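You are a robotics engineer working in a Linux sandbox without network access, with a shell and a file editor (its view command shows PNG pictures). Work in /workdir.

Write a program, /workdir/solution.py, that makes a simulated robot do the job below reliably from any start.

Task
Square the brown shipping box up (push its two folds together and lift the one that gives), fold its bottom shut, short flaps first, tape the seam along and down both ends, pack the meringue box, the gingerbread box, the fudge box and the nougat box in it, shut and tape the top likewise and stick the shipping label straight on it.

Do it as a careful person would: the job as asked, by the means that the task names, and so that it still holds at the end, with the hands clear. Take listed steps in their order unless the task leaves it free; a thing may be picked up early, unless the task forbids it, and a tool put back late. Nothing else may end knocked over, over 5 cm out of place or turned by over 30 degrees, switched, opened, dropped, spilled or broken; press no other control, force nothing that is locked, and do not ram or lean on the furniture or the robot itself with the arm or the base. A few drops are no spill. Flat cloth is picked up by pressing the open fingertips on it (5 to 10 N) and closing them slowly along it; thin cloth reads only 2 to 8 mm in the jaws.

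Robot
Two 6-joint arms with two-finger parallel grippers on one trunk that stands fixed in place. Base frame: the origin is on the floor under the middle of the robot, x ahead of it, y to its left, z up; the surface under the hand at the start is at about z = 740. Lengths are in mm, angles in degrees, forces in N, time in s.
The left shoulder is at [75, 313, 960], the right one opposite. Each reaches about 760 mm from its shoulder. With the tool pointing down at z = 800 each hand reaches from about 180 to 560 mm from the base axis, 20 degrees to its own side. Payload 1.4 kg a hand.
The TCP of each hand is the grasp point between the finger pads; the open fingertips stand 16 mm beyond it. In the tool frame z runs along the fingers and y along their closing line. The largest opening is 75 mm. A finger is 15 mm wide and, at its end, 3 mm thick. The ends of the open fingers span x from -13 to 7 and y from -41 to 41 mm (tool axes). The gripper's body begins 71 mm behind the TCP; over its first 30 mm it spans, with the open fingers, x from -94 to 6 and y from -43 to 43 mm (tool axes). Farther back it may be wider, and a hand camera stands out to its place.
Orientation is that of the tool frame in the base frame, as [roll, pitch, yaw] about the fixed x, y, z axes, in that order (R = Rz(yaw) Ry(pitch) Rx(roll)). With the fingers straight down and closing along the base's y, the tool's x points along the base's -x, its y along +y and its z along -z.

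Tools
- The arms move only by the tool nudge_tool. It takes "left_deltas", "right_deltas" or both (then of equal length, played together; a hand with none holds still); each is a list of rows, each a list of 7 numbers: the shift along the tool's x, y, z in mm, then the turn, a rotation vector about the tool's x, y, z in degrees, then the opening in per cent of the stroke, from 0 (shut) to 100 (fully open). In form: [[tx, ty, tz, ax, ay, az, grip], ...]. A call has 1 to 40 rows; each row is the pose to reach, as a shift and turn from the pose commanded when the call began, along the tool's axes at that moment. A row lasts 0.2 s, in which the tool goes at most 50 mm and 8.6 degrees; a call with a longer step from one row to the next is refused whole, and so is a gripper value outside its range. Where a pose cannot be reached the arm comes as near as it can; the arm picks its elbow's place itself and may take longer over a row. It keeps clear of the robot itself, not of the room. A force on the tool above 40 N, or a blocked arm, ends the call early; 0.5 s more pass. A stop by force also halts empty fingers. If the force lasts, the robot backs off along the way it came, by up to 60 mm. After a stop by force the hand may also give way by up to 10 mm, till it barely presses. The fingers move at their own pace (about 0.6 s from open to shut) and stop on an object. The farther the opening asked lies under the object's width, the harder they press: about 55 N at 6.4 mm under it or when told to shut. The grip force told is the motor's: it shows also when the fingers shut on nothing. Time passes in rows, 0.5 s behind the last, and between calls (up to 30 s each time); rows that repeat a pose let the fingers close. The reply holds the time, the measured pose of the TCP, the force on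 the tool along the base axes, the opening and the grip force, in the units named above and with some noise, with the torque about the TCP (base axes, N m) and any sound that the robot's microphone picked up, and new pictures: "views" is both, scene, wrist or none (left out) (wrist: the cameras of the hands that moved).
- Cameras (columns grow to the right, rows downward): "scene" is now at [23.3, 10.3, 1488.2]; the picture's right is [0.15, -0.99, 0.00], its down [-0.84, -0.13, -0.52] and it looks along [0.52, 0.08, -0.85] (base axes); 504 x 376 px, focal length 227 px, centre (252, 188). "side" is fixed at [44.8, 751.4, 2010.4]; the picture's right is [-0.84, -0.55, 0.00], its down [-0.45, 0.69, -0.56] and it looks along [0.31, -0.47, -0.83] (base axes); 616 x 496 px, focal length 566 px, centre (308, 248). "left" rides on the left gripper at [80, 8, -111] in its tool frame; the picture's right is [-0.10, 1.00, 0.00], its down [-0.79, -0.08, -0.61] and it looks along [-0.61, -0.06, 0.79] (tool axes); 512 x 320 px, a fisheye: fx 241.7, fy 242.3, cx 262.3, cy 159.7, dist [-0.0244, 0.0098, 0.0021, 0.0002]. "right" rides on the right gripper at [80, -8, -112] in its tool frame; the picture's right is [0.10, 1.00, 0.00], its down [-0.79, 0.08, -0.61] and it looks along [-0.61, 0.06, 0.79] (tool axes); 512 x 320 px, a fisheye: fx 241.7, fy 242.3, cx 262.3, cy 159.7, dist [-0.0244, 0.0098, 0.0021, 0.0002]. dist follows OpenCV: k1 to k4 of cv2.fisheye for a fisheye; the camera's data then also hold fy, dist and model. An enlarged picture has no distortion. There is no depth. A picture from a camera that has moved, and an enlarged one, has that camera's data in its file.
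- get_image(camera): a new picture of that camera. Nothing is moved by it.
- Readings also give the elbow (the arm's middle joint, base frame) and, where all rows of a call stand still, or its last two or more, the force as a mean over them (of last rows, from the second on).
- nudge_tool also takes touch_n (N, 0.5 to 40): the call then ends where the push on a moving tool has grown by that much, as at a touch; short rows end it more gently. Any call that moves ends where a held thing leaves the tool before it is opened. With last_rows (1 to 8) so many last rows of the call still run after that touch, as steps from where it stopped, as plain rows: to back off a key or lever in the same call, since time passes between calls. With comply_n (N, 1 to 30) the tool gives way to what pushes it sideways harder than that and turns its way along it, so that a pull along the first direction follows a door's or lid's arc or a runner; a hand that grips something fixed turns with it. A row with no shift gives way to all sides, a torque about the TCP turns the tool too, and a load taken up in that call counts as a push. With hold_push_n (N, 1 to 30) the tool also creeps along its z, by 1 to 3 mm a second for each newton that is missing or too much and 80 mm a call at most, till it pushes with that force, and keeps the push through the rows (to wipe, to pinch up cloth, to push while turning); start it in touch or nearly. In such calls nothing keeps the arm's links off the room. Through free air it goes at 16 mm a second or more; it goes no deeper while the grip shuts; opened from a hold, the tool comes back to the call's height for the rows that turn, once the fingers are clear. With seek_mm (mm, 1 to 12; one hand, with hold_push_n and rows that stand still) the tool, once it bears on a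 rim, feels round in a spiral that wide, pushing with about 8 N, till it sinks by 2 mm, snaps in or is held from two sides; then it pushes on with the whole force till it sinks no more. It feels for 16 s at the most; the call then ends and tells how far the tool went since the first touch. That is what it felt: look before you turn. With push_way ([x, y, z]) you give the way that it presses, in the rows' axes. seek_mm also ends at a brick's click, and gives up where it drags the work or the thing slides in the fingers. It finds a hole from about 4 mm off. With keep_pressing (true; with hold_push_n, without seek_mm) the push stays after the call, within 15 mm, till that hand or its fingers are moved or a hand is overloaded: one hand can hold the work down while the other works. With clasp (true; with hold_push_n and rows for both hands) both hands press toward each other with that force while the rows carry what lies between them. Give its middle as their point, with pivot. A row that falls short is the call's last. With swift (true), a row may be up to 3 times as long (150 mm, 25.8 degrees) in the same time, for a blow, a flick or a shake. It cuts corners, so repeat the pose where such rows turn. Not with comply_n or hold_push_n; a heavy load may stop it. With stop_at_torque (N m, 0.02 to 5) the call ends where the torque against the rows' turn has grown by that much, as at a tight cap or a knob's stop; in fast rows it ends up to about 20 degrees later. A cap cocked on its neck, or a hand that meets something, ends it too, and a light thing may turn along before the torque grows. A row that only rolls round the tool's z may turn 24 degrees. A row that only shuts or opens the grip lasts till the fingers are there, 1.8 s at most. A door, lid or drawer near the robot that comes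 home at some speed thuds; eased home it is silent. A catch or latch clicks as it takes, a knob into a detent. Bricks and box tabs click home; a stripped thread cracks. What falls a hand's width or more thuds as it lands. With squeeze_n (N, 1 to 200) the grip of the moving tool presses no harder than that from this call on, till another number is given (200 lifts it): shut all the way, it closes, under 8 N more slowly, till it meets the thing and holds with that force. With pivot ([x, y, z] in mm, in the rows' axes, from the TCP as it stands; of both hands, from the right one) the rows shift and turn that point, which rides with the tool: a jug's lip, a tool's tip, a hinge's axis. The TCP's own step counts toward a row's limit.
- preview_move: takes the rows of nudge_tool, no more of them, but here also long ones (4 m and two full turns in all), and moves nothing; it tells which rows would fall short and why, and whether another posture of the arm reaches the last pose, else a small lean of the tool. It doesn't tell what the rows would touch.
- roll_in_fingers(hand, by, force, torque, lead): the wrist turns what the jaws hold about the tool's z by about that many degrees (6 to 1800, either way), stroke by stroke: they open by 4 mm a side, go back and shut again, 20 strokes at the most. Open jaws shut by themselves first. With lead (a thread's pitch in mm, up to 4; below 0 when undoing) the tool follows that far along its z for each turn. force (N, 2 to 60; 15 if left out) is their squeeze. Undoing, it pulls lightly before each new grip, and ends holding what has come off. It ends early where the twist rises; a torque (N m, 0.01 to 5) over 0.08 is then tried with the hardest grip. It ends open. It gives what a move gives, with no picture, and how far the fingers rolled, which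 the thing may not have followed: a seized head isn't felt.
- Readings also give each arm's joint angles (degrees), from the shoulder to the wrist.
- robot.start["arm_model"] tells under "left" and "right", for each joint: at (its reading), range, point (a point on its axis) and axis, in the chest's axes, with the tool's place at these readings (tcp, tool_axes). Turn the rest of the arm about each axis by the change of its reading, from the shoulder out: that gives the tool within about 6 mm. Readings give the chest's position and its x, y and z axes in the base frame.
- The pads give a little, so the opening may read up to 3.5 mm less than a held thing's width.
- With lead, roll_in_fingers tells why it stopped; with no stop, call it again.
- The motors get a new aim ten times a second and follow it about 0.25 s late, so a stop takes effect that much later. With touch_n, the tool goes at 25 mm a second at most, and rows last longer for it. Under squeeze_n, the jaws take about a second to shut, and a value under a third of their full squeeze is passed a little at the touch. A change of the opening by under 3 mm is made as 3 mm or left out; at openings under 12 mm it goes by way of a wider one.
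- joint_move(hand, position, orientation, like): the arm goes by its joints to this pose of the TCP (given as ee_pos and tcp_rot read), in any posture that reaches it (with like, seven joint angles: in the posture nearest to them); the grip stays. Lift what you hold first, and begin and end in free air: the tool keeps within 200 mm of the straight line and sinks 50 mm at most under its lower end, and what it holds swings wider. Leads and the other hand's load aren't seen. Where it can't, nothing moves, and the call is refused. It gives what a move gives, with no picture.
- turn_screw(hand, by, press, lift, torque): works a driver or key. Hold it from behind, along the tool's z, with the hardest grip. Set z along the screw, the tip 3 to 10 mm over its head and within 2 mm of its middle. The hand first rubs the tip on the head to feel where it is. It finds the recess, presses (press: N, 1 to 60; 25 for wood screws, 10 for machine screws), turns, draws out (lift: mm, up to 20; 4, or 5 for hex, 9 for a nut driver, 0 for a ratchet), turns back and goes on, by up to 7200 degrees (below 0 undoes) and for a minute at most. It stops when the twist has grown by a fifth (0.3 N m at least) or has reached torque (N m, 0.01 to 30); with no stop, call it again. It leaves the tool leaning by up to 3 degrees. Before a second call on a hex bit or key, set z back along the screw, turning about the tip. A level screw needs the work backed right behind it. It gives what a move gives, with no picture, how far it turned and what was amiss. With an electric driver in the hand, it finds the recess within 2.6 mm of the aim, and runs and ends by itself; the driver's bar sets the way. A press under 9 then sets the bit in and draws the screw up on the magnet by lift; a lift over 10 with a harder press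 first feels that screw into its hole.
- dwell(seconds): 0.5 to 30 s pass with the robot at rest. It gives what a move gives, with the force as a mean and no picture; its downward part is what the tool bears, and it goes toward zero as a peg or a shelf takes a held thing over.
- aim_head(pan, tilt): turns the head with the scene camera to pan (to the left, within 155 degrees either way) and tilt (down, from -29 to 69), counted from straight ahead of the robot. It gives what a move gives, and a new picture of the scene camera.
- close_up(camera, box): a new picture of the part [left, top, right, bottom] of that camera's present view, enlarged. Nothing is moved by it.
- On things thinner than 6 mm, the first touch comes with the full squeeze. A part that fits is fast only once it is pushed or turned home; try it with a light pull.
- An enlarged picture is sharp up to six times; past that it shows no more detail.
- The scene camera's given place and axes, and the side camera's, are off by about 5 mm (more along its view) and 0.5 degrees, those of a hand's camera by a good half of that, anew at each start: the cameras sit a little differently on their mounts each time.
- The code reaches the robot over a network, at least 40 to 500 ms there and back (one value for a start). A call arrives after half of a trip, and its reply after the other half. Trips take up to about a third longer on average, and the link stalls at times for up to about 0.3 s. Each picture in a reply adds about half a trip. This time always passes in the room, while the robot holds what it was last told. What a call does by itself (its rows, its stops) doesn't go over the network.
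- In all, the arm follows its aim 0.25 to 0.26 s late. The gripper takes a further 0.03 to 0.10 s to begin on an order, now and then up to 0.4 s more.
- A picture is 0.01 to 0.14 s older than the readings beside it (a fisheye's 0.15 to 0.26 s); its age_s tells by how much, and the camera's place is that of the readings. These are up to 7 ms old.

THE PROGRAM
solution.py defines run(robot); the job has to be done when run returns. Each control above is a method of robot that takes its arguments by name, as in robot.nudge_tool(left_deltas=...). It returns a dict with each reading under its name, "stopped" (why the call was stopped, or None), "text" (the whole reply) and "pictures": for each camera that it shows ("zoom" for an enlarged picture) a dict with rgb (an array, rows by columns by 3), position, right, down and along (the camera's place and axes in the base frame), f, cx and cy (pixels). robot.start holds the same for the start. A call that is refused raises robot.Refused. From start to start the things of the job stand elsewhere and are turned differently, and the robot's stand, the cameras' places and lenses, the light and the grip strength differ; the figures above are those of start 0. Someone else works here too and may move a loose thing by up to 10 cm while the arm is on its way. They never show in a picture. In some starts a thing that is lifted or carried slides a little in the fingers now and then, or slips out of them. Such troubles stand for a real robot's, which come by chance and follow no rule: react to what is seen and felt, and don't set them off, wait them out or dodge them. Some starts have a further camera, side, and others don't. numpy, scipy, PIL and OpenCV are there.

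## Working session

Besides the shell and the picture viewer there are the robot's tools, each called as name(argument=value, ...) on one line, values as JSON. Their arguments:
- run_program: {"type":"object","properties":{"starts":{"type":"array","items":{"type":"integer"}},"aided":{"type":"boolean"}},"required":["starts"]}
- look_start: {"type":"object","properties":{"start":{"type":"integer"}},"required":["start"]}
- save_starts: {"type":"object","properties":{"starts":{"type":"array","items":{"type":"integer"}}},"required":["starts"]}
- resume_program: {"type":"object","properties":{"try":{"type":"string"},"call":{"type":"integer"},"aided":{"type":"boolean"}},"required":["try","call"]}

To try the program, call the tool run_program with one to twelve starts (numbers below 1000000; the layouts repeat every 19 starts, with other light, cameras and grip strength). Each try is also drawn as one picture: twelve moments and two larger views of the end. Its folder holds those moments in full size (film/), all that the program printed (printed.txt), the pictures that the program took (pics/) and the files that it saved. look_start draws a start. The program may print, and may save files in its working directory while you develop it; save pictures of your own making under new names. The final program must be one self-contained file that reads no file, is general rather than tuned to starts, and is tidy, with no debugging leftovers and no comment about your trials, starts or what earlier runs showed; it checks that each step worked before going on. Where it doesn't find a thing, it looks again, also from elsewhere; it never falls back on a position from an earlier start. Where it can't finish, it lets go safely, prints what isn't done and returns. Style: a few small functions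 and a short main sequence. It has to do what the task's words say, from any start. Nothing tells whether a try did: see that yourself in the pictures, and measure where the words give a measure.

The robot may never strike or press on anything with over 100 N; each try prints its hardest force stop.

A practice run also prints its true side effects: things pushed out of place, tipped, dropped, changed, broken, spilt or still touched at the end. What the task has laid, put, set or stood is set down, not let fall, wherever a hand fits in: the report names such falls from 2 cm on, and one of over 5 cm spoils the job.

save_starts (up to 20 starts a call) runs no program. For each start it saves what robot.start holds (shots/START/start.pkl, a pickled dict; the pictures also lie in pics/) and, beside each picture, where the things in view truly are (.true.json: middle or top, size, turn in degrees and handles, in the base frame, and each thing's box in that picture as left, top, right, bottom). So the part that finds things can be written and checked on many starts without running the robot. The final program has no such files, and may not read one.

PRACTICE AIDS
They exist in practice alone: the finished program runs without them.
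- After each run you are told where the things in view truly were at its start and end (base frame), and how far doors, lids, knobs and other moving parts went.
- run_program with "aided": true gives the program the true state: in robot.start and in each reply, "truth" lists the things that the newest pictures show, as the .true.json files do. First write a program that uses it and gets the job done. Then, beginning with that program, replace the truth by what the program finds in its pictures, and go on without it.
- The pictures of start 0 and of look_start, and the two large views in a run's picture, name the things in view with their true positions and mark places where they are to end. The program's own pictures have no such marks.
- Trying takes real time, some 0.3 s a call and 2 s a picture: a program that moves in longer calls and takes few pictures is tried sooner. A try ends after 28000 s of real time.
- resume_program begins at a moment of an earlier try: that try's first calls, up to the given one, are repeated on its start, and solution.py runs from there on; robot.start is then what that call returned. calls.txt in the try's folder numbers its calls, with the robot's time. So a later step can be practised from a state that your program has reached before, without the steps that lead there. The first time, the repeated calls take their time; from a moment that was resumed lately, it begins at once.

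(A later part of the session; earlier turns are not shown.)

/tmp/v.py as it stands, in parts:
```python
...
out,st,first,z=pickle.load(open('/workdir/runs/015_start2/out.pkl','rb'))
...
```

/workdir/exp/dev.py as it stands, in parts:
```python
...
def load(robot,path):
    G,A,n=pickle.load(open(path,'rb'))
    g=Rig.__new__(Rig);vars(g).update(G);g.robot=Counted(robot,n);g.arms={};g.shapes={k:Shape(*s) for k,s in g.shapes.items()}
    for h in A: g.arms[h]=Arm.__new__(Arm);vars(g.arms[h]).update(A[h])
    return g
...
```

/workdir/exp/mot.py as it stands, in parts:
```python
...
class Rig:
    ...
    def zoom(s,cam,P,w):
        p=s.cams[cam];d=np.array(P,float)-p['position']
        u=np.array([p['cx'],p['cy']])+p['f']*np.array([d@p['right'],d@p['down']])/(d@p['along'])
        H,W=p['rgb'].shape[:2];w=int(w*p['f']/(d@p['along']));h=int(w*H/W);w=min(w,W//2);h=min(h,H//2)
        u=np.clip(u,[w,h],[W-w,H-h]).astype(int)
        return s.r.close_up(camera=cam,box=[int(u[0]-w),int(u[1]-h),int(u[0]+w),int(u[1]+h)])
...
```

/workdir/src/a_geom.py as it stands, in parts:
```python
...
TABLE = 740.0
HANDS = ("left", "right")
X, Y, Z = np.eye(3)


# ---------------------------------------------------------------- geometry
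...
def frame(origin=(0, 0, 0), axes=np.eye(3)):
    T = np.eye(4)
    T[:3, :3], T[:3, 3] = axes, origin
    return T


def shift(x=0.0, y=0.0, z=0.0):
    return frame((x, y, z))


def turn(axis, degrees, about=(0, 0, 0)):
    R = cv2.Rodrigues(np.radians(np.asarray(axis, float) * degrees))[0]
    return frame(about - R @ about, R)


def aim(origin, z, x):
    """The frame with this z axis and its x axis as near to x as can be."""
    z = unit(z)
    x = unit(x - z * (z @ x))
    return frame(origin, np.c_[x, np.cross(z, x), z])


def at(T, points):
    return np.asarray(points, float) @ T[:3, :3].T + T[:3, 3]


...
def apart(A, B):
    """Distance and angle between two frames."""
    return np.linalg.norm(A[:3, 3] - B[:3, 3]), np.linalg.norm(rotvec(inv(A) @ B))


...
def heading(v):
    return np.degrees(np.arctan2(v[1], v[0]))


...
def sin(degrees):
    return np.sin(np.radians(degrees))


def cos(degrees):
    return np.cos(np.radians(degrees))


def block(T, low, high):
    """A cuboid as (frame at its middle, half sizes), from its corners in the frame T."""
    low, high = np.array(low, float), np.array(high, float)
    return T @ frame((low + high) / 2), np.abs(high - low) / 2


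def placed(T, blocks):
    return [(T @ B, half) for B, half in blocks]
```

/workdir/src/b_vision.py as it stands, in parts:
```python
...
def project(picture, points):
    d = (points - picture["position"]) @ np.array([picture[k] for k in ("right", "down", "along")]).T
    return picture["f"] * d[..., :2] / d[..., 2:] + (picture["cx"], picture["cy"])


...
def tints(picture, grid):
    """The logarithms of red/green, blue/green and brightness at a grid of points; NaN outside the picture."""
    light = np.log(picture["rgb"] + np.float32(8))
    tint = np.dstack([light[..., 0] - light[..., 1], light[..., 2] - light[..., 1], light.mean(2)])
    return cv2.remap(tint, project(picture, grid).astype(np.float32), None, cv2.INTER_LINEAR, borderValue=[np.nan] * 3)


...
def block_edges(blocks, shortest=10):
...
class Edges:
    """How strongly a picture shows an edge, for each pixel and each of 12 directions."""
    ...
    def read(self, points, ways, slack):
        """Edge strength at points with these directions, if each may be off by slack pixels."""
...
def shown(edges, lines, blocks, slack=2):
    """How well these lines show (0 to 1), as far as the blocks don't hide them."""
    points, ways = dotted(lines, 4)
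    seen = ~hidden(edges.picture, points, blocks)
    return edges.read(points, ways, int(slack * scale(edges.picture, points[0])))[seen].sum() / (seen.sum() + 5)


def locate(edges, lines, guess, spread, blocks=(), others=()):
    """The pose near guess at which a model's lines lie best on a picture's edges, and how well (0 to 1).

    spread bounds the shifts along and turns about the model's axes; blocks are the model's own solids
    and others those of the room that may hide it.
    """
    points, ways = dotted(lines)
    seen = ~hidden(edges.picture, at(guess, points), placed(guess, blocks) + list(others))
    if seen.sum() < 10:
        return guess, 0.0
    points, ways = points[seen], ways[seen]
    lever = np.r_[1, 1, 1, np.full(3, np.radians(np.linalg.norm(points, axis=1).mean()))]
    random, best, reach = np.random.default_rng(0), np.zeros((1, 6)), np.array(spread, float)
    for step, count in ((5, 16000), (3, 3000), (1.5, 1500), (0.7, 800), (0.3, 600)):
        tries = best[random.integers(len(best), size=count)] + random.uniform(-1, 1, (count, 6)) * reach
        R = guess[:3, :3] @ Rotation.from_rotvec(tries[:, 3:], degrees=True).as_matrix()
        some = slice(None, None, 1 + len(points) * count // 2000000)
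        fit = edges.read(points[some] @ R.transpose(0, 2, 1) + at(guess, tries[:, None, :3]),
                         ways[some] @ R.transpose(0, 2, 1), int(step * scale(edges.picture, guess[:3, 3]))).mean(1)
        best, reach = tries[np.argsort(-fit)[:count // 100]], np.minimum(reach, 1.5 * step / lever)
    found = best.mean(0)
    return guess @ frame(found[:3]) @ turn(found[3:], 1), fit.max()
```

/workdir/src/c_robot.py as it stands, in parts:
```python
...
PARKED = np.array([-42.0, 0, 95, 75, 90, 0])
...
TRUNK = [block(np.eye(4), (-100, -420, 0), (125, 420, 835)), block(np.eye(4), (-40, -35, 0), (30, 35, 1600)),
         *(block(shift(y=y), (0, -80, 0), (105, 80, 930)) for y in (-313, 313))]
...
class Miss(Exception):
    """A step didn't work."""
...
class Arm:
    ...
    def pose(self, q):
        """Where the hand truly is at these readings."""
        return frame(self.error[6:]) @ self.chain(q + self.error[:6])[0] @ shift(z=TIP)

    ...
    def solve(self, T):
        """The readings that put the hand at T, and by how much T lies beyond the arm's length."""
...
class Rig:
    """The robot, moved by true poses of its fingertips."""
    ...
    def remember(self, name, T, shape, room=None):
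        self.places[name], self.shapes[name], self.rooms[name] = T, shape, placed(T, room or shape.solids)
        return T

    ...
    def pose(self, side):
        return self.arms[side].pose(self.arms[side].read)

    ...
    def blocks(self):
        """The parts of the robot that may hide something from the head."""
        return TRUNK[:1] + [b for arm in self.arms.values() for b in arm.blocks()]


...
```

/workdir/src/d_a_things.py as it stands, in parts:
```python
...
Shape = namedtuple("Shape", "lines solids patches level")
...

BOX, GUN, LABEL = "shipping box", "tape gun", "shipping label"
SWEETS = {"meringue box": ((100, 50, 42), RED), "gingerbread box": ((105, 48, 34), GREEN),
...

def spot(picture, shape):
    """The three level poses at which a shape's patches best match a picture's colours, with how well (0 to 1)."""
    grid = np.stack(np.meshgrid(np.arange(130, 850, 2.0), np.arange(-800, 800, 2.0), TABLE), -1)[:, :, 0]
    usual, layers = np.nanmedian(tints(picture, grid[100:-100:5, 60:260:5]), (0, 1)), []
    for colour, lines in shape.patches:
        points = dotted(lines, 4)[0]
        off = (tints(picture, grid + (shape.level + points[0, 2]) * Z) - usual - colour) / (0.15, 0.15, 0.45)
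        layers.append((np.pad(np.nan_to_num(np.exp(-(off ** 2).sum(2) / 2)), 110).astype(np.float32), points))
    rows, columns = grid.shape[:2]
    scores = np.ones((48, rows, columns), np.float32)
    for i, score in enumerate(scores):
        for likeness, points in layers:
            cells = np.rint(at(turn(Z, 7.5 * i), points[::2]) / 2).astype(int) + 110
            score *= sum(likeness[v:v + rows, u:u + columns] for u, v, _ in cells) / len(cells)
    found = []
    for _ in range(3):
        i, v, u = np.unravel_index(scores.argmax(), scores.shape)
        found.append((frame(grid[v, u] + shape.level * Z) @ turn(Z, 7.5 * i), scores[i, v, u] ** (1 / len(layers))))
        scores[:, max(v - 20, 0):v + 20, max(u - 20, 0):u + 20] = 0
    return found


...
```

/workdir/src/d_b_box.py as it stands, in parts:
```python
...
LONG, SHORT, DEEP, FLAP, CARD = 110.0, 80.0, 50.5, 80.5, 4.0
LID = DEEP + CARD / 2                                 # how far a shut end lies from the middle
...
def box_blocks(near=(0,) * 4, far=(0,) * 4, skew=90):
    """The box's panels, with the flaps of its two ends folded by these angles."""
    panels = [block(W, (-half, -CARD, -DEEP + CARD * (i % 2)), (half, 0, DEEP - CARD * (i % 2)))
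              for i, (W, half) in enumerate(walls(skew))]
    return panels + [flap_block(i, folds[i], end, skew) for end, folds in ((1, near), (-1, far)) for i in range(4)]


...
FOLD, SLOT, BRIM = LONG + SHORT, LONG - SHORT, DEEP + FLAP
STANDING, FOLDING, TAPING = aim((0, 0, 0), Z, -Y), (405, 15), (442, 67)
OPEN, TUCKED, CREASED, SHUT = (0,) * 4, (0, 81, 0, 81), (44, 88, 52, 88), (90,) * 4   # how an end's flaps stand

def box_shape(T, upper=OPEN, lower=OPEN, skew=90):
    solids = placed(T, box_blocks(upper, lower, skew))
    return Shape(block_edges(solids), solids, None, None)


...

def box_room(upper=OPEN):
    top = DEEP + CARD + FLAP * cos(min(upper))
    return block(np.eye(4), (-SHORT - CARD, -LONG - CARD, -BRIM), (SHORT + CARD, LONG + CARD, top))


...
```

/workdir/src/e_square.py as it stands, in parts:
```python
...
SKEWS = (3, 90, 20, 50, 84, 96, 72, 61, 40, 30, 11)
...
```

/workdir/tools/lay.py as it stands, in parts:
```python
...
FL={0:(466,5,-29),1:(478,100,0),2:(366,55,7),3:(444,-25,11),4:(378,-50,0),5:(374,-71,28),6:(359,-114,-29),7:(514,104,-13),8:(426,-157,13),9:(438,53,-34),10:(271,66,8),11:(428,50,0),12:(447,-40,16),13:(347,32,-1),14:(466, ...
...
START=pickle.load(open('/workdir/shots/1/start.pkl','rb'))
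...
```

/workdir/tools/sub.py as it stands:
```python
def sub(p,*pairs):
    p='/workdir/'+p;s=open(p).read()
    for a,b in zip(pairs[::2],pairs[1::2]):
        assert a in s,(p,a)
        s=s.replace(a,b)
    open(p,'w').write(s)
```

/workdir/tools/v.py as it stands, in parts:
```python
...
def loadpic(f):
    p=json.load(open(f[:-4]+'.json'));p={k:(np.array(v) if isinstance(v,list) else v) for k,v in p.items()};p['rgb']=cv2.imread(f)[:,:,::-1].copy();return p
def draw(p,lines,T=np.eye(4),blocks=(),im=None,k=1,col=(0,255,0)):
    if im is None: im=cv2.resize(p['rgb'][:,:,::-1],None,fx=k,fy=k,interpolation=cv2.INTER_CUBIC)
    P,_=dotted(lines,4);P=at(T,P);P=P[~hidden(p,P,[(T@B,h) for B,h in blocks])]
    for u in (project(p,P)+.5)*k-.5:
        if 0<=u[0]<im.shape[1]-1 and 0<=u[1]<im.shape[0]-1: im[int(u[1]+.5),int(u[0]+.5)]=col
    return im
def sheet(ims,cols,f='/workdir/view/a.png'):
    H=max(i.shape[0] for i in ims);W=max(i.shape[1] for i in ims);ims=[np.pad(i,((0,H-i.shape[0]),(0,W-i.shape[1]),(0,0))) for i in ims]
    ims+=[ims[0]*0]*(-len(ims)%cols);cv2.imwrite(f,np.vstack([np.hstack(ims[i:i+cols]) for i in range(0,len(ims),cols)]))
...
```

View /workdir/view/a.png

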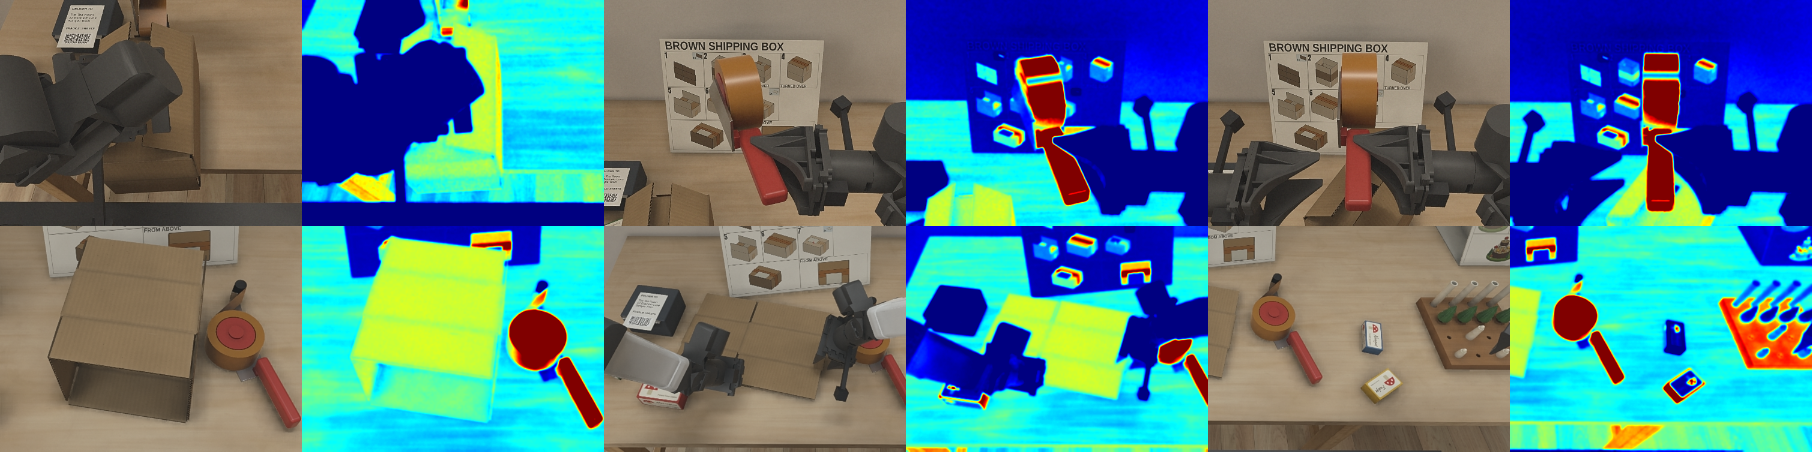

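```bash
cd /workdir; cat tools/sub.py; python3 - <<'E'
exec(open('tools/sub.py').read())
s=open('src/d_b_box.py').read()
a=s.index('def box_shape(');b=s.index('def box_room(')
s=s[:a]+'''def box_shape(T, level, upper=OPEN, lower=OPEN, skew=90):
    solids = placed(T, box_blocks(upper, lower, skew))
    return Shape(block_edges(solids), solids, None, level)


def lying(skew):
    return box_shape(aim((0, SHORT * (1 - cos(skew)), CARD + SHORT * sin(skew)), -X, -Y), 0, skew=skew)


def standing(upper, lower, skew=90):
    return box_shape(STANDING, LID if lower == SHUT else BRIM, upper, lower, skew)


def silhouette(picture, blocks):
    """Where blocks show in a picture, at a quarter of its size."""
    mask = np.zeros(np.array(picture["rgb"].shape[:2]) // 4, np.float32)
    for T, half in blocks:
        corners = np.clip(project(picture, at(T, CORNERS * half)), -5000, 5000) - 1.5
        cv2.fillConvexPoly(mask, cv2.convexHull(corners.astype(np.int32)), 1, shift=2)
    return mask


def card_map(rig, picture):
    """At a quarter of a picture's size: 1 where it shows card, -1 where it doesn't, 0 where that can't be told."""
    seen = 1 - silhouette(picture, rig.blocks())
    light = np.log(cv2.resize(picture["rgb"], seen.shape[::-1], interpolation=cv2.INTER_AREA) + np.float32(1))
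    table = table_tint(rig.camera)
    warmth = light[..., 0] - light[..., 2] - table[0] + table[1] + 0.03 * np.maximum(table[2] - light.mean(2), 0)
    return np.float32(np.interp(warmth, (0.06, 0.11, 0.28, 0.36), (-1, 1, 1, 0)) * seen)


def cover_card(picture, card, shape, T):
    """Slide a shape over the table to where it covers most card and least else; returns that amount and its pose."""
    for reach in (45, 10):
        mask, middle = silhouette(picture, placed(T, shape.solids)), T[:3, 3]
        _, cover, _, step = cv2.minMaxLoc(cv2.matchTemplate(np.pad(card, reach), mask, cv2.TM_CCORR))
        pixels = (project(picture, middle + np.array([X, Y])) - project(picture, middle)).T
        T = shift(*np.linalg.solve(pixels, 4 * (np.array(step) - reach))) @ T
    return cover, T


def search(rig, shapes):
    """Look for the box near its last place, then all over the table.

    Returns the key of the shape that it has, its pose and the edges of the picture that shows it.
    """
    place = rig.places.get(BOX, shift(400))
    for radius, turns in ((215, 2), (420, 6), (215, 1)):
        picture = rig.look((*place[:2, 3], TABLE + 70), radius)
        edges, card, found = Edges(picture), card_map(rig, picture), []
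        for key, shape in shapes.items():
            guesses = (shift(z=TABLE + shape.level - place[2, 3]) @ place @ turn(Z, 8 * i) for i in range(-turns, turns + 1))
            T = max((cover_card(picture, card, shape, T) for T in guesses), key=lambda cover: cover[0])[1]
            T, fit = locate(edges, shape.lines, T, (12, 12, 0, 0, 0, 10), shape.solids, rig.blocks())
            covered = card * silhouette(picture, placed(T, shape.solids))
            found.append((covered.sum(), covered.sum() / (np.abs(covered).sum() + 1), fit, key, T))
        most = max(1, *(cover for cover, *_ in found))
        _, pure, fit, key, T = max(found, key=lambda f: f[0] / most + f[2])
        log("search", key, T[:3, 3], round(heading(T[:3, 0]), 1), round(fit, 2), round(pure, 2), [(f[3], round(f[0] / most + f[2], 2)) for f in sorted(found, key=lambda f: -f[0] / most - f[2])[:3]])
        if radius < 300 and fit > 0.26 and pure > 0.7 and apart(T, place)[0] < 120:
            return key, T, edges
        place = T
    raise Miss("the box can't be made out")


def find_lying(rig, skews):
    """The bench frame of the lying box, and which of these angles its walls make."""
    skew, bench, _ = search(rig, {skew: lying(skew) for skew in skews})
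    return rig.remember(BOX, bench, lying(skew)), skew


def flap_angle(rig, edges, seat, wall, upper, lower):
    """How far one of the upper flaps is folded."""
    def seen(angle):
        solids = placed(seat @ STANDING, box_blocks(upper[:wall] + (angle,) + upper[wall + 1:], lower))
        lines, blocks = block_edges(solids[4 + wall:5 + wall]), solids + rig.blocks()
        return shown(edges, lines[4:], blocks) * (0.3 + shown(edges, lines[0:3:2], blocks))

    return max(range(-12, 94, 3), key=seen)


def find_box(rig, lower, *uppers):
    """The seat of the standing box whose upper flaps stand about as in one of these ways, and their true angles."""
    upper, guess, edges = search(rig, {upper: standing(upper, lower) for upper in uppers})
    loose = {OPEN: range(4), TUCKED: range(4), CREASED: (0, 2)}.get(upper, ())
    upper = tuple(flap_angle(rig, edges, guess, wall, upper, lower) if wall in loose else upper[wall] for wall in range(4))
    shapes = [standing(upper, lower, skew) for skew in (90, 86, 94)]
    seat, fit, shape = max(((*locate(edges, shape.lines, guess, (6, 6, 0, 0, 0, 5), shape.solids, rig.blocks()), shape)
                            for shape in shapes), key=lambda found: found[1])
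    log("flaps", upper, seat[:3, 3], round(heading(seat[:3, 0]), 1), round(fit, 2))
    return rig.remember(BOX, seat, shape, [box_room(upper)]), upper


'''+s[b:]
open('src/d_b_box.py','w').write(s)
sub('src/a_geom.py','X, Y, Z = np.eye(3)\n','X, Y, Z = np.eye(3)\nCORNERS = np.array([(x, y, z) for x in (-1, 1) for y in (-1, 1) for z in (-1, 1)])\n')
sub('src/d_a_things.py','''def spot(picture, shape):
    """The three level poses at which a shape's patches best match a picture's colours, with how well (0 to 1)."""
    grid = np.stack(np.meshgrid(np.arange(130, 850, 2.0), np.arange(-800, 800, 2.0), TABLE), -1)[:, :, 0]
    usual, layers = np.nanmedian(tints(picture, grid[100:-100:5, 60:260:5]), (0, 1)), []
''','''def table_tint(picture):
    return np.nanmedian(tints(picture, GRID[100:-100:5, 60:260:5]), (0, 1))


def spot(picture, shape):
    """The three level poses at which a shape's patches best match a picture's colours, with how well (0 to 1)."""
    usual, layers = table_tint(picture), []
''','tints(picture, grid + (','tints(picture, GRID + (','= grid.shape[:2]','= GRID.shape[:2]','frame(grid[v, u]','frame(GRID[v, u]',
'BOX, GUN, LABEL =','GRID = np.stack(np.meshgrid(np.arange(130, 850, 2.0), np.arange(-800, 800, 2.0), TABLE), -1)[:, :, 0]\n\nBOX, GUN, LABEL =')
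sub('src/c_robot.py','return TRUNK[:1] + [b','return [block(np.eye(4), (0, -420, 0), (168, 420, 835))] + [b')
sub('src/b_vision.py','''    for step, count in ((5, 16000), (3, 3000), (1.5, 1500), (0.7, 800), (0.3, 600)):''',
'''    first = int(np.clip(8 * np.prod(1 + reach * lever / 5), 1500, 16000))
    for step, count in ((5, first), (3, min(first, 3000)), (1.5, 1500), (0.7, 800), (0.3, 600)):''')
E
grep -n "find_box\|box_shape" src/*.py | grep -v d_b_box
cat > /tmp/t5.py <<'E'
exec(open('/workdir/tools/lay.py').read())
def log(*a): print('   ',*a)
class F(Rig):
    def __init__(s,cam,pics):
        s.robot=type('R',(),{'start':START});Rig.__init__(s,s.robot);s.camera=cam;s.pics=list(pics)
        for a in s.arms.values(): a.read=PARKED.copy()
    def look(s,*a): return s.pics.pop(0) if len(s.pics)>1 else s.pics[0]
E
cat /tmp/t5.py > tools/fake.py
cat >> /tmp/t5.py <<'E'
for n in range(114,124):
    s,r,z,w,q=pickle.load(open(f'/workdir/runs/085_start{n}/out.pkl','rb'))
    g=F(r['pictures']['scene'],[z[1]] if 0 else [z[0]])
    print(n,FL[n%19],[round(p['f']) for p in z]);t=time.time()
    for p in z:
        if abs(project(p,np.array([430,0,740.]))[0]-252)<60: g.pics=[p]
    try: find_lying(g,SKEWS)
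    except Miss as m: print(m)
    print('   ',round(time.time()-t,1))
E
python3 /tmp/t5.py
```

```text
def sub(p,*pairs):
    p='/workdir/'+p;s=open(p).read()
    for a,b in zip(pairs[::2],pairs[1::2]):
        assert a in s,(p,a)
        s=s.replace(a,b)
    open(p,'w').write(s)
src/f_clasp.py:51:    rig.remember(BOX, spot, box_shape(STANDING), [box_room()])
src/f_clasp.py:53:    find_box(rig, OPEN, OPEN)
src/f_clasp.py:58:    seat, _ = find_box(rig, SHUT, OPEN)
src/f_clasp.py:61:    rig.remember(BOX, spot @ shift(y=-25), box_shape(STANDING), [box_room()])
src/f_clasp.py:63:    find_box(rig, OPEN, SHUT)
src/g_flaps.py:53:        seat, upper = find_box(rig, upper, lower, flaps)
src/g_flaps.py:87:    check(min(find_box(rig, TUCKED, lower, (1, 3))[1][1::2]) > 68, "the short flaps don't stay in")
src/g_flaps.py:121:    check(min(find_box(rig, CREASED, lower, (0, 2))[1]) > 28, "the long flaps don't stay in")
src/i_tape.py:115:        seat, _ = find_box(rig, SHUT, lower)
src/k_label.py:80:    lay_label(rig, find_box(rig, SHUT, SHUT)[0] @ middle_of_half)
src/k_label.py:81:    aimed = find_box(rig, SHUT, SHUT)[0] @ middle_of_half
114 (466, 5, -29) [552, 552, 552]
    search 3 [474.2  12.9 740. ] -29.1 0.47 0.94 [(3, np.float32(1.47)), (11, np.float32(1.3)), (20, np.float32(1.08))]
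    search 3 [473.3  11.4 740. ] -29.1 0.5 0.94 [(3, np.float32(1.5)), (11, np.float32(1.32)), (20, np.float32(1.14))]
    search 3 [473.2  11.5 740. ] -29.1 0.5 0.94 [(3, np.float32(1.5)), (11, np.float32(1.32)), (20, np.float32(1.14))]
    10.4
115 (478, 100, 0) [554, 554, 554]
    search 3 [477.6 101.3 740. ] -0.3 0.5 0.9 [(3, np.float32(1.5)), (11, np.float32(1.31)), (20, np.float32(1.13))]
    search 3 [477.5 101.3 740. ] -0.2 0.5 0.9 [(3, np.float32(1.5)), (11, np.float32(1.31)), (20, np.float32(1.13))]
    search 3 [477.5 101.2 740. ] -0.2 0.5 0.9 [(3, np.float32(1.5)), (11, np.float32(1.31)), (20, np.float32(1.13))]
    9.9
116 (366, 55, 7) [556, 556, 556]
    search 3 [362.1  54.2 740. ] 6.8 0.49 0.87 [(3, np.float32(1.49)), (11, np.float32(1.29)), (20, np.float32(1.1))]
    search 3 [362.2  54.2 740. ] 6.8 0.49 0.87 [(3, np.float32(1.49)), (11, np.float32(1.28)), (20, np.float32(1.1))]
    search 3 [362.2  54.2 740. ] 6.7 0.49 0.88 [(3, np.float32(1.49)), (11, np.float32(1.28)), (20, np.float32(1.09))]
    9.1
117 (444, -25, 11) [552, 552, 552]
    search 3 [435.3 -21.  740. ] 11.0 0.46 0.85 [(3, np.float32(1.46)), (11, np.float32(1.26)), (20, np.float32(1.12))]
    search 3 [435.5 -21.1 740. ] 11.1 0.45 0.85 [(3, np.float32(1.45)), (11, np.float32(1.26)), (20, np.float32(1.12))]
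    search 3 [435.5 -21.  740. ] 11.1 0.45 0.85 [(3, np.float32(1.45)), (11, np.float32(1.26)), (20, np.float32(1.12))]
    10.0
118 (378, -50, 0) [551, 551, 551]
    search 3 [383.4 -52.1 740. ] -0.1 0.47 0.97 [(3, np.float32(1.47)), (11, np.float32(1.33)), (20, np.float32(1.14))]
    search 3 [383.2 -52.1 740. ] -0.1 0.47 0.97 [(3, np.float32(1.47)), (11, np.float32(1.33)), (20, np.float32(1.13))]
    search 3 [383.  -52.2 740. ] -0.2 0.47 0.94 [(3, np.float32(1.47)), (11, np.float32(1.34)), (20, np.float32(1.15))]
    9.3
119 (374, -71, 28) [552, 552, 552]
    search 3 [374.4 -64.1 740. ] 27.3 0.47 0.95 [(3, np.float32(1.47)), (11, np.float32(1.28)), (20, np.float32(1.19))]
    search 3 [374.6 -63.8 740. ] 27.5 0.49 0.94 [(3, np.float32(1.49)), (11, np.float32(1.28)), (20, np.float32(1.2))]
    search 3 [374.5 -63.9 740. ] 27.4 0.49 0.95 [(3, np.float32(1.49)), (11, np.float32(1.28)), (20, np.float32(1.19))]
    8.3
120 (359, -114, -29) [552, 552, 552]
    search 3 [ 360.5 -109.8  740. ] -28.8 0.45 0.92 [(3, np.float32(1.45)), (11, np.float32(1.27)), (20, np.float32(1.05))]
    search 3 [ 360.3 -110.1  740. ] -28.8 0.47 0.92 [(3, np.float32(1.47)), (11, np.float32(1.27)), (20, np.float32(1.1))]
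    search 3 [ 360.3 -110.1  740. ] -28.8 0.47 0.92 [(3, np.float32(1.47)), (11, np.float32(1.27)), (20, np.float32(1.11))]
    8.2
121 (514, 104, -13) [551, 551, 551]
    search 3 [528.  105.3 740. ] -11.8 0.45 0.97 [(3, np.float32(1.45)), (11, np.float32(1.3)), (20, np.float32(1.12))]
    search 3 [527.8 104.4 740. ] -11.9 0.46 0.97 [(3, np.float32(1.46)), (11, np.float32(1.31)), (20, np.float32(1.15))]
    search 3 [527.7 104.6 740. ] -11.9 0.46 0.97 [(3, np.float32(1.46)), (11, np.float32(1.3)), (20, np.float32(1.15))]
    9.7
122 (426, -157, 13) [552, 552, 552]
    search 3 [ 421.1 -159.6  740. ] 12.9 0.46 0.89 [(3, np.float32(1.46)), (11, np.float32(1.25)), (20, np.float32(1.14))]
    search 3 [ 421.2 -159.6  740. ] 12.9 0.46 0.89 [(3, np.float32(1.46)), (11, np.float32(1.25)), (20, np.float32(1.14))]
    search 3 [ 421.3 -159.7  740. ] 12.8 0.46 0.89 [(3, np.float32(1.46)), (11, np.float32(1.25)), (20, np.float32(1.15))]
    9.5
123 (438, 53, -34) [556, 556, 551]
    search 3 [441.9  55.  740. ] -32.0 0.33 0.93 [(3, np.float32(1.33)), (11, np.float32(1.22)), (20, np.float32(1.07))]
    search 3 [440.9  54.4 740. ] -34.0 0.5 0.95 [(3, np.float32(1.5)), (11, np.float32(1.35)), (20, np.float32(1.18))]
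    search 3 [441.   54.6 740. ] -34.0 0.5 0.96 [(3, np.float32(1.5)), (11, np.float32(1.35)), (20, np.float32(1.18))]
    9.7
```

```bash
cd /workdir; python3 - <<'E'
exec(open('tools/sub.py').read())
sub('src/d_b_box.py','place = rig.places.get(BOX, shift(400))','place = rig.places.get(BOX, shift(400, 0, TABLE))','apart(T, place)[0] < 120','np.linalg.norm((T - place)[:2, 3]) < 70',
'[(f[3], round(f[0] / most + f[2], 2)) for f in sorted(found, key=lambda f: -f[0] / most - f[2])[:3]]','" ".join("%s:%.2f" % (f[3], f[0] / most + f[2]) for f in sorted(found, key=lambda f: -f[0] / most - f[2])[:3])')
E
cat tools/fake.py > /tmp/t6.py; cat >> /tmp/t6.py <<'E'
ims=[]
def test(run,files,fn,T0):
    sc=loadpic(sorted(glob.glob(f'runs/{run}/pics/*scene.png'))[-1])
    for f in files:
        p=loadpic(f);g=F(sc,[p]);g.places[BOX]=T0;print(f,round(p['f']))
        try: fn(g)
        except Miss as m: print(m);ims.append(p['rgb'][:,:,::-1]);continue
        ims.append(draw(p,g.shapes[BOX].lines,g.places[BOX],g.shapes[BOX].solids))
test('090_start7',sorted(glob.glob('runs/090_start7/pics/*zoom.png'))[-2:-1],lambda g:find_lying(g,SKEWS),shift(500,-15,740)@turn(Z,-10))
test('090_start10',sorted(glob.glob('runs/090_start10/pics/*zoom.png'))[1:2],lambda g:find_lying(g,(3,)),shift(400,0,740))
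fs=[f for f in sorted(glob.glob('runs/086_start15/pics/*zoom.png')) if abs(loadpic(f)['position'][2]-1490)<15]
def clear(f):
    p=loadpic(f);r=p['rgb'].astype(int);return ((r[...,0]-r[...,2])<6).mean()<.2 and 600<p['f']<1000 and p['along'][2]<-.75
fs=[f for f in fs if clear(f) and int(f.split('/')[-1][:3])>200]
test('086_start15',fs[:10],lambda g:find_box(g,OPEN,OPEN,TUCKED,CREASED,SHUT),shift(410,0,870)@turn(Z,35))
sheet(ims,4)
E
python3 /tmp/t6.py
```

```text
runs/090_start7/pics/148_zoom.png 752
    search 90 [470.8 -66.8 740. ] -9.5 0.43 0.8 90:1.42 72:1.42 84:1.37
runs/090_start10/pics/006_zoom.png 477
    search 3 [271.   66.8 740. ] 8.5 0.35 0.93 3:1.35
    search 3 [271.   66.8 740. ] 8.6 0.35 0.93 3:1.35
    search 3 [270.8  66.8 740. ] 8.5 0.35 0.93 3:1.35
runs/086_start15/pics/260_zoom.png 712
    search (90, 90, 90, 90) [359.6 -23.7 871. ] 4.8 0.18 0.73 (90, 90, 90, 90):1.18 (44, 88, 52, 88):1.08 (0, 81, 0, 81):0.84
    search (90, 90, 90, 90) [359.6 -23.6 871. ] 4.9 0.22 0.73 (90, 90, 90, 90):1.22 (44, 88, 52, 88):1.17 (0, 0, 0, 0):0.89
    search (90, 90, 90, 90) [359.7 -23.7 871. ] 4.9 0.22 0.72 (90, 90, 90, 90):1.22 (44, 88, 52, 88):1.17 (0, 0, 0, 0):0.88
the box can't be made out
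runs/086_start15/pics/344_zoom.png 702
    search (90, 90, 90, 90) [358.5 -19.4 871. ] 3.4 0.21 0.72 (90, 90, 90, 90):1.19 (44, 88, 52, 88):1.11 (0, 0, 0, 0):0.86
    search (90, 90, 90, 90) [358.3 -19.9 871. ] 3.3 0.22 0.71 (90, 90, 90, 90):1.22 (44, 88, 52, 88):1.17 (0, 0, 0, 0):0.85
    search (90, 90, 90, 90) [358.3 -19.8 871. ] 3.2 0.22 0.71 (90, 90, 90, 90):1.22 (44, 88, 52, 88):1.17 (0, 81, 0, 81):0.94
the box can't be made out
runs/086_start15/pics/423_zoom.png 702
    search (90, 90, 90, 90) [362.2 -13.9 871. ] 3.1 0.2 0.74 (90, 90, 90, 90):1.19 (44, 88, 52, 88):1.16 (0, 81, 0, 81):0.85
    search (90, 90, 90, 90) [364.  -15.9 871. ] 1.2 0.21 0.73 (90, 90, 90, 90):1.19 (44, 88, 52, 88):1.18 (0, 0, 0, 0):0.84
    search (90, 90, 90, 90) [363.9 -15.8 871. ] 1.2 0.21 0.73 (90, 90, 90, 90):1.19 (44, 88, 52, 88):1.17 (0, 81, 0, 81):0.94
the box can't be made out
runs/086_start15/pics/441_zoom.png 702
    search (44, 88, 52, 88) [380.3  39.9 871. ] 3.4 0.16 0.79 (44, 88, 52, 88):1.16 (90, 90, 90, 90):1.15 (0, 81, 0, 81):0.87
    search (44, 88, 52, 88) [383.5   8.5 871. ] 1.6 0.17 0.83 (44, 88, 52, 88):1.17 (90, 90, 90, 90):1.17 (0, 81, 0, 81):0.89
    search (44, 88, 52, 88) [383.5   8.4 871. ] 1.6 0.17 0.83 (44, 88, 52, 88):1.17 (90, 90, 90, 90):1.14 (0, 81, 0, 81):0.93
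the box can't be made out
runs/086_start15/pics/459_zoom.png 712
    search (0, 81, 0, 81) [390.3 -15.8 871. ] 5.2 0.22 0.71 (0, 81, 0, 81):1.22 (90, 90, 90, 90):1.13 (44, 88, 52, 88):1.11
    search (90, 90, 90, 90) [470.1 -17.6 871. ] 0.1 0.31 0.89 (90, 90, 90, 90):1.31 (0, 81, 0, 81):1.22 (44, 88, 52, 88):1.20
    search (90, 90, 90, 90) [470.1 -17.5 871. ] 0.1 0.31 0.89 (90, 90, 90, 90):1.31 (0, 81, 0, 81):1.22 (44, 88, 52, 88):1.21
    flaps (90, 90, 90, 90) [470.2 -17.6 871. ] -0.0 0.31
runs/086_start15/pics/460_zoom.png 712
    search (0, 81, 0, 81) [389.7 -16.9 871. ] 4.7 0.23 0.71 (0, 81, 0, 81):1.23 (90, 90, 90, 90):1.14 (44, 88, 52, 88):1.11
    search (90, 90, 90, 90) [470.3 -17.7 871. ] 0.0 0.3 0.89 (90, 90, 90, 90):1.30 (0, 81, 0, 81):1.22 (44, 88, 52, 88):1.20
    search (90, 90, 90, 90) [470.  -17.7 871. ] 0.0 0.31 0.89 (90, 90, 90, 90):1.31 (0, 81, 0, 81):1.22 (44, 88, 52, 88):1.21
    flaps (90, 90, 90, 90) [470.3 -17.6 871. ] -0.0 0.31
runs/086_start15/pics/465_zoom.png 659
    search (0, 81, 0, 81) [389.9 -16.9 871. ] 4.9 0.23 0.71 (0, 81, 0, 81):1.23 (90, 90, 90, 90):1.15 (44, 88, 52, 88):1.12
    search (90, 90, 90, 90) [470.7 -23.5 871. ] -0.1 0.31 0.89 (90, 90, 90, 90):1.31 (0, 81, 0, 81):1.22 (44, 88, 52, 88):1.21
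    search (90, 90, 90, 90) [470.7 -19.5 871. ] 0.0 0.31 0.89 (90, 90, 90, 90):1.31 (44, 88, 52, 88):1.22 (0, 81, 0, 81):1.21
    flaps (90, 90, 90, 90) [470.8 -23.7 871. ] -0.1 0.31
runs/086_start15/pics/487_zoom.png 663
    search (0, 0, 0, 0) [403.8  -7.4 871. ] 11.9 0.44 0.68 (0, 0, 0, 0):1.44 (0, 81, 0, 81):1.41 (44, 88, 52, 88):1.18
    search (0, 0, 0, 0) [400.1  -7.3 871. ] 15.0 0.42 0.7 (0, 0, 0, 0):1.42 (0, 81, 0, 81):1.39 (44, 88, 52, 88):1.10
    search (0, 0, 0, 0) [400.3  -7.2 871. ] 14.9 0.43 0.7 (0, 0, 0, 0):1.42 (0, 81, 0, 81):1.39 (44, 88, 52, 88):1.15
the box can't be made out
runs/086_start15/pics/488_zoom.png 659
    search (0, 0, 0, 0) [403.9  -8.  871. ] 11.7 0.44 0.68 (0, 0, 0, 0):1.44 (0, 81, 0, 81):1.41 (44, 88, 52, 88):1.19
    search (0, 0, 0, 0) [399.2  -7.4 871. ] 15.1 0.43 0.68 (0, 0, 0, 0):1.41 (0, 81, 0, 81):1.39 (44, 88, 52, 88):1.16
    search (0, 0, 0, 0) [399.7  -7.3 871. ] 15.1 0.43 0.68 (0, 0, 0, 0):1.42 (0, 81, 0, 81):1.39 (44, 88, 52, 88):1.17
the box can't be made out
runs/086_start15/pics/519_zoom.png 659
    search (0, 81, 0, 81) [403.9  -3.1 871. ] 11.4 0.45 0.82 (0, 81, 0, 81):1.45 (0, 0, 0, 0):1.24 (90, 90, 90, 90):1.12
    flaps (0, 84, 0, 81) [405.2  -3.8 871. ] 8.7 0.5
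```

View /workdir/view/a.png

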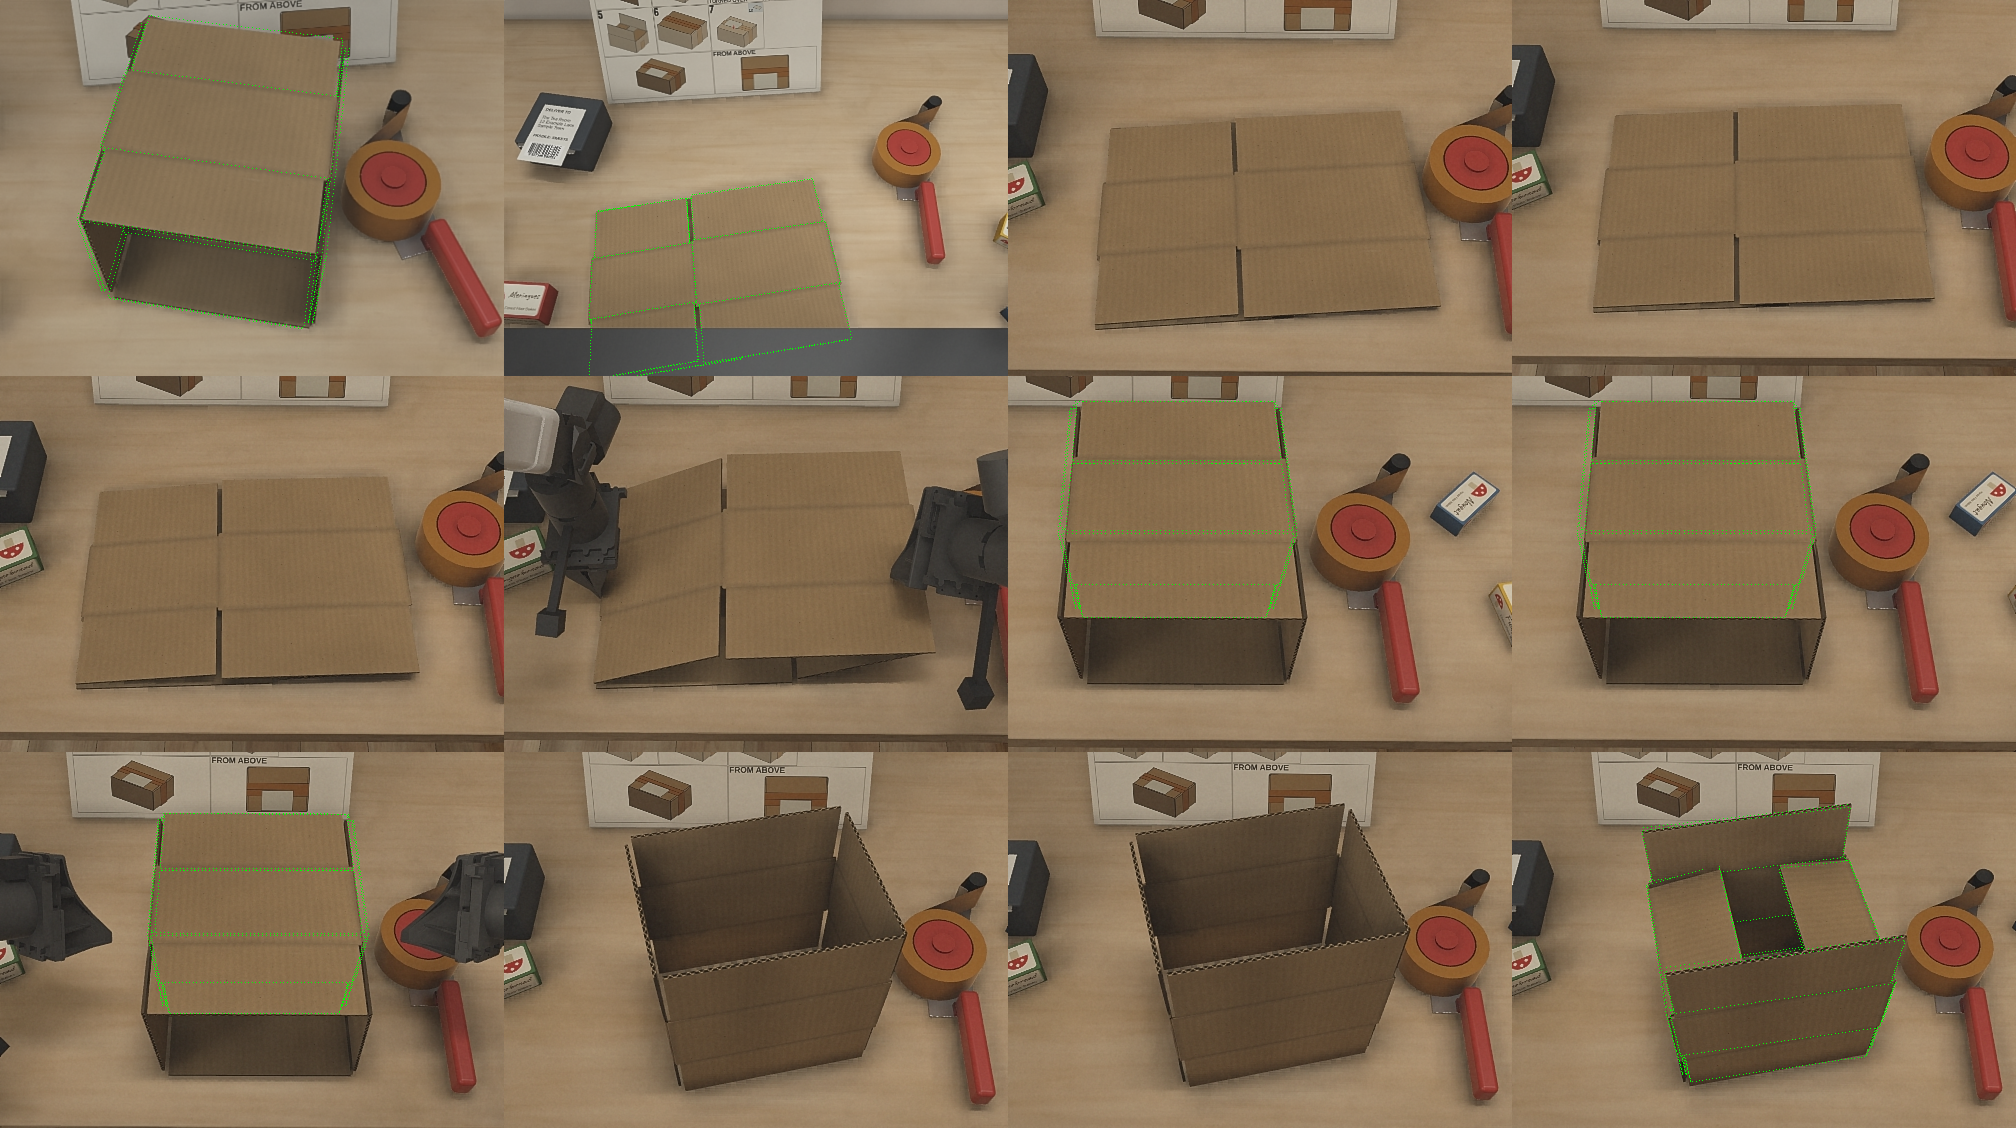

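```bash
cd /workdir; cat tools/fake.py > /tmp/t7.py; cat >> /tmp/t7.py <<'E'
np.set_printoptions(precision=2)
for run,f,shape,T in(('086_start15','488',standing(OPEN,OPEN),shift(400,-7,871)@turn(Z,13)),('090_start7','148',lying(90),shift(470.8,-66.8,740)@turn(Z,-9.5))):
    sc=loadpic(sorted(glob.glob(f'runs/{run}/pics/*scene.png'))[-1]);p=loadpic(f'runs/{run}/pics/{f}_zoom.png')
    m=silhouette(p,placed(T,shape.solids));t=table_tint(sc)
    light=np.log(cv2.resize(p["rgb"], m.shape[::-1], interpolation=cv2.INTER_AREA) + np.float32(1))
    w=light[...,0]-light[...,2]-t[0]+t[1];d=t[2]-light.mean(2)
    inn=cv2.erode(m,np.ones((5,5)))>0;out=(cv2.dilate(m,np.ones((5,5)))==0)&(cv2.dilate(m,np.ones((25,25)))>0)&(w>-.1)&(w<.3)
    for lo in np.arange(-.2,2,.2):
        k=(d>=lo)&(d<lo+.2)
        print(round(lo,1),[((k&s).sum(),np.percentile(w[k&s],(5,50,95))) for s in(inn,out) if (k&s).sum()>3])
E
python3 /tmp/t7.py
```

```text
-0.2 [(np.int64(80), array([-0.04, -0.  ,  0.02]))]
0.0 [(np.int64(1941), array([-0.02,  0.01,  0.05]))]
0.2 [(np.int64(6), array([-0.05, -0.02,  0.01])), (np.int64(227), array([-0.05,  0.02,  0.09]))]
0.4 [(np.int64(26), array([-0.02,  0.03,  0.09])), (np.int64(87), array([-0.05,  0.23,  0.25]))]
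0.6 [(np.int64(1785), array([0.08, 0.17, 0.21])), (np.int64(69), array([0.05, 0.1 , 0.27]))]
0.8 [(np.int64(851), array([0.05, 0.12, 0.21])), (np.int64(16), array([0.08, 0.22, 0.28]))]
1.0 [(np.int64(263), array([-0.04,  0.04,  0.14]))]
1.2 [(np.int64(49), array([-0.11, -0.03,  0.05]))]
1.4 []
1.6 []
1.8 []
-0.2 [(np.int64(856), array([-0.04, -0.02,  0.  ]))]
0.0 [(np.int64(1033), array([-0.02,  0.02,  0.07]))]
0.2 [(np.int64(2755), array([0.12, 0.15, 0.16])), (np.int64(184), array([-0.06,  0.01,  0.04]))]
0.4 [(np.int64(155), array([0.08, 0.1 , 0.11])), (np.int64(72), array([-0.04,  0.17,  0.23]))]
0.6 [(np.int64(505), array([0.06, 0.08, 0.11])), (np.int64(42), array([-0.02,  0.19,  0.27]))]
0.8 [(np.int64(176), array([0.03, 0.06, 0.16])), (np.int64(19), array([-0.02,  0.1 ,  0.24]))]
1.0 [(np.int64(33), array([-0.02,  0.02,  0.17])), (np.int64(19), array([0.09, 0.19, 0.25]))]
1.2 []
1.4 []
1.6 []
1.8 []
```

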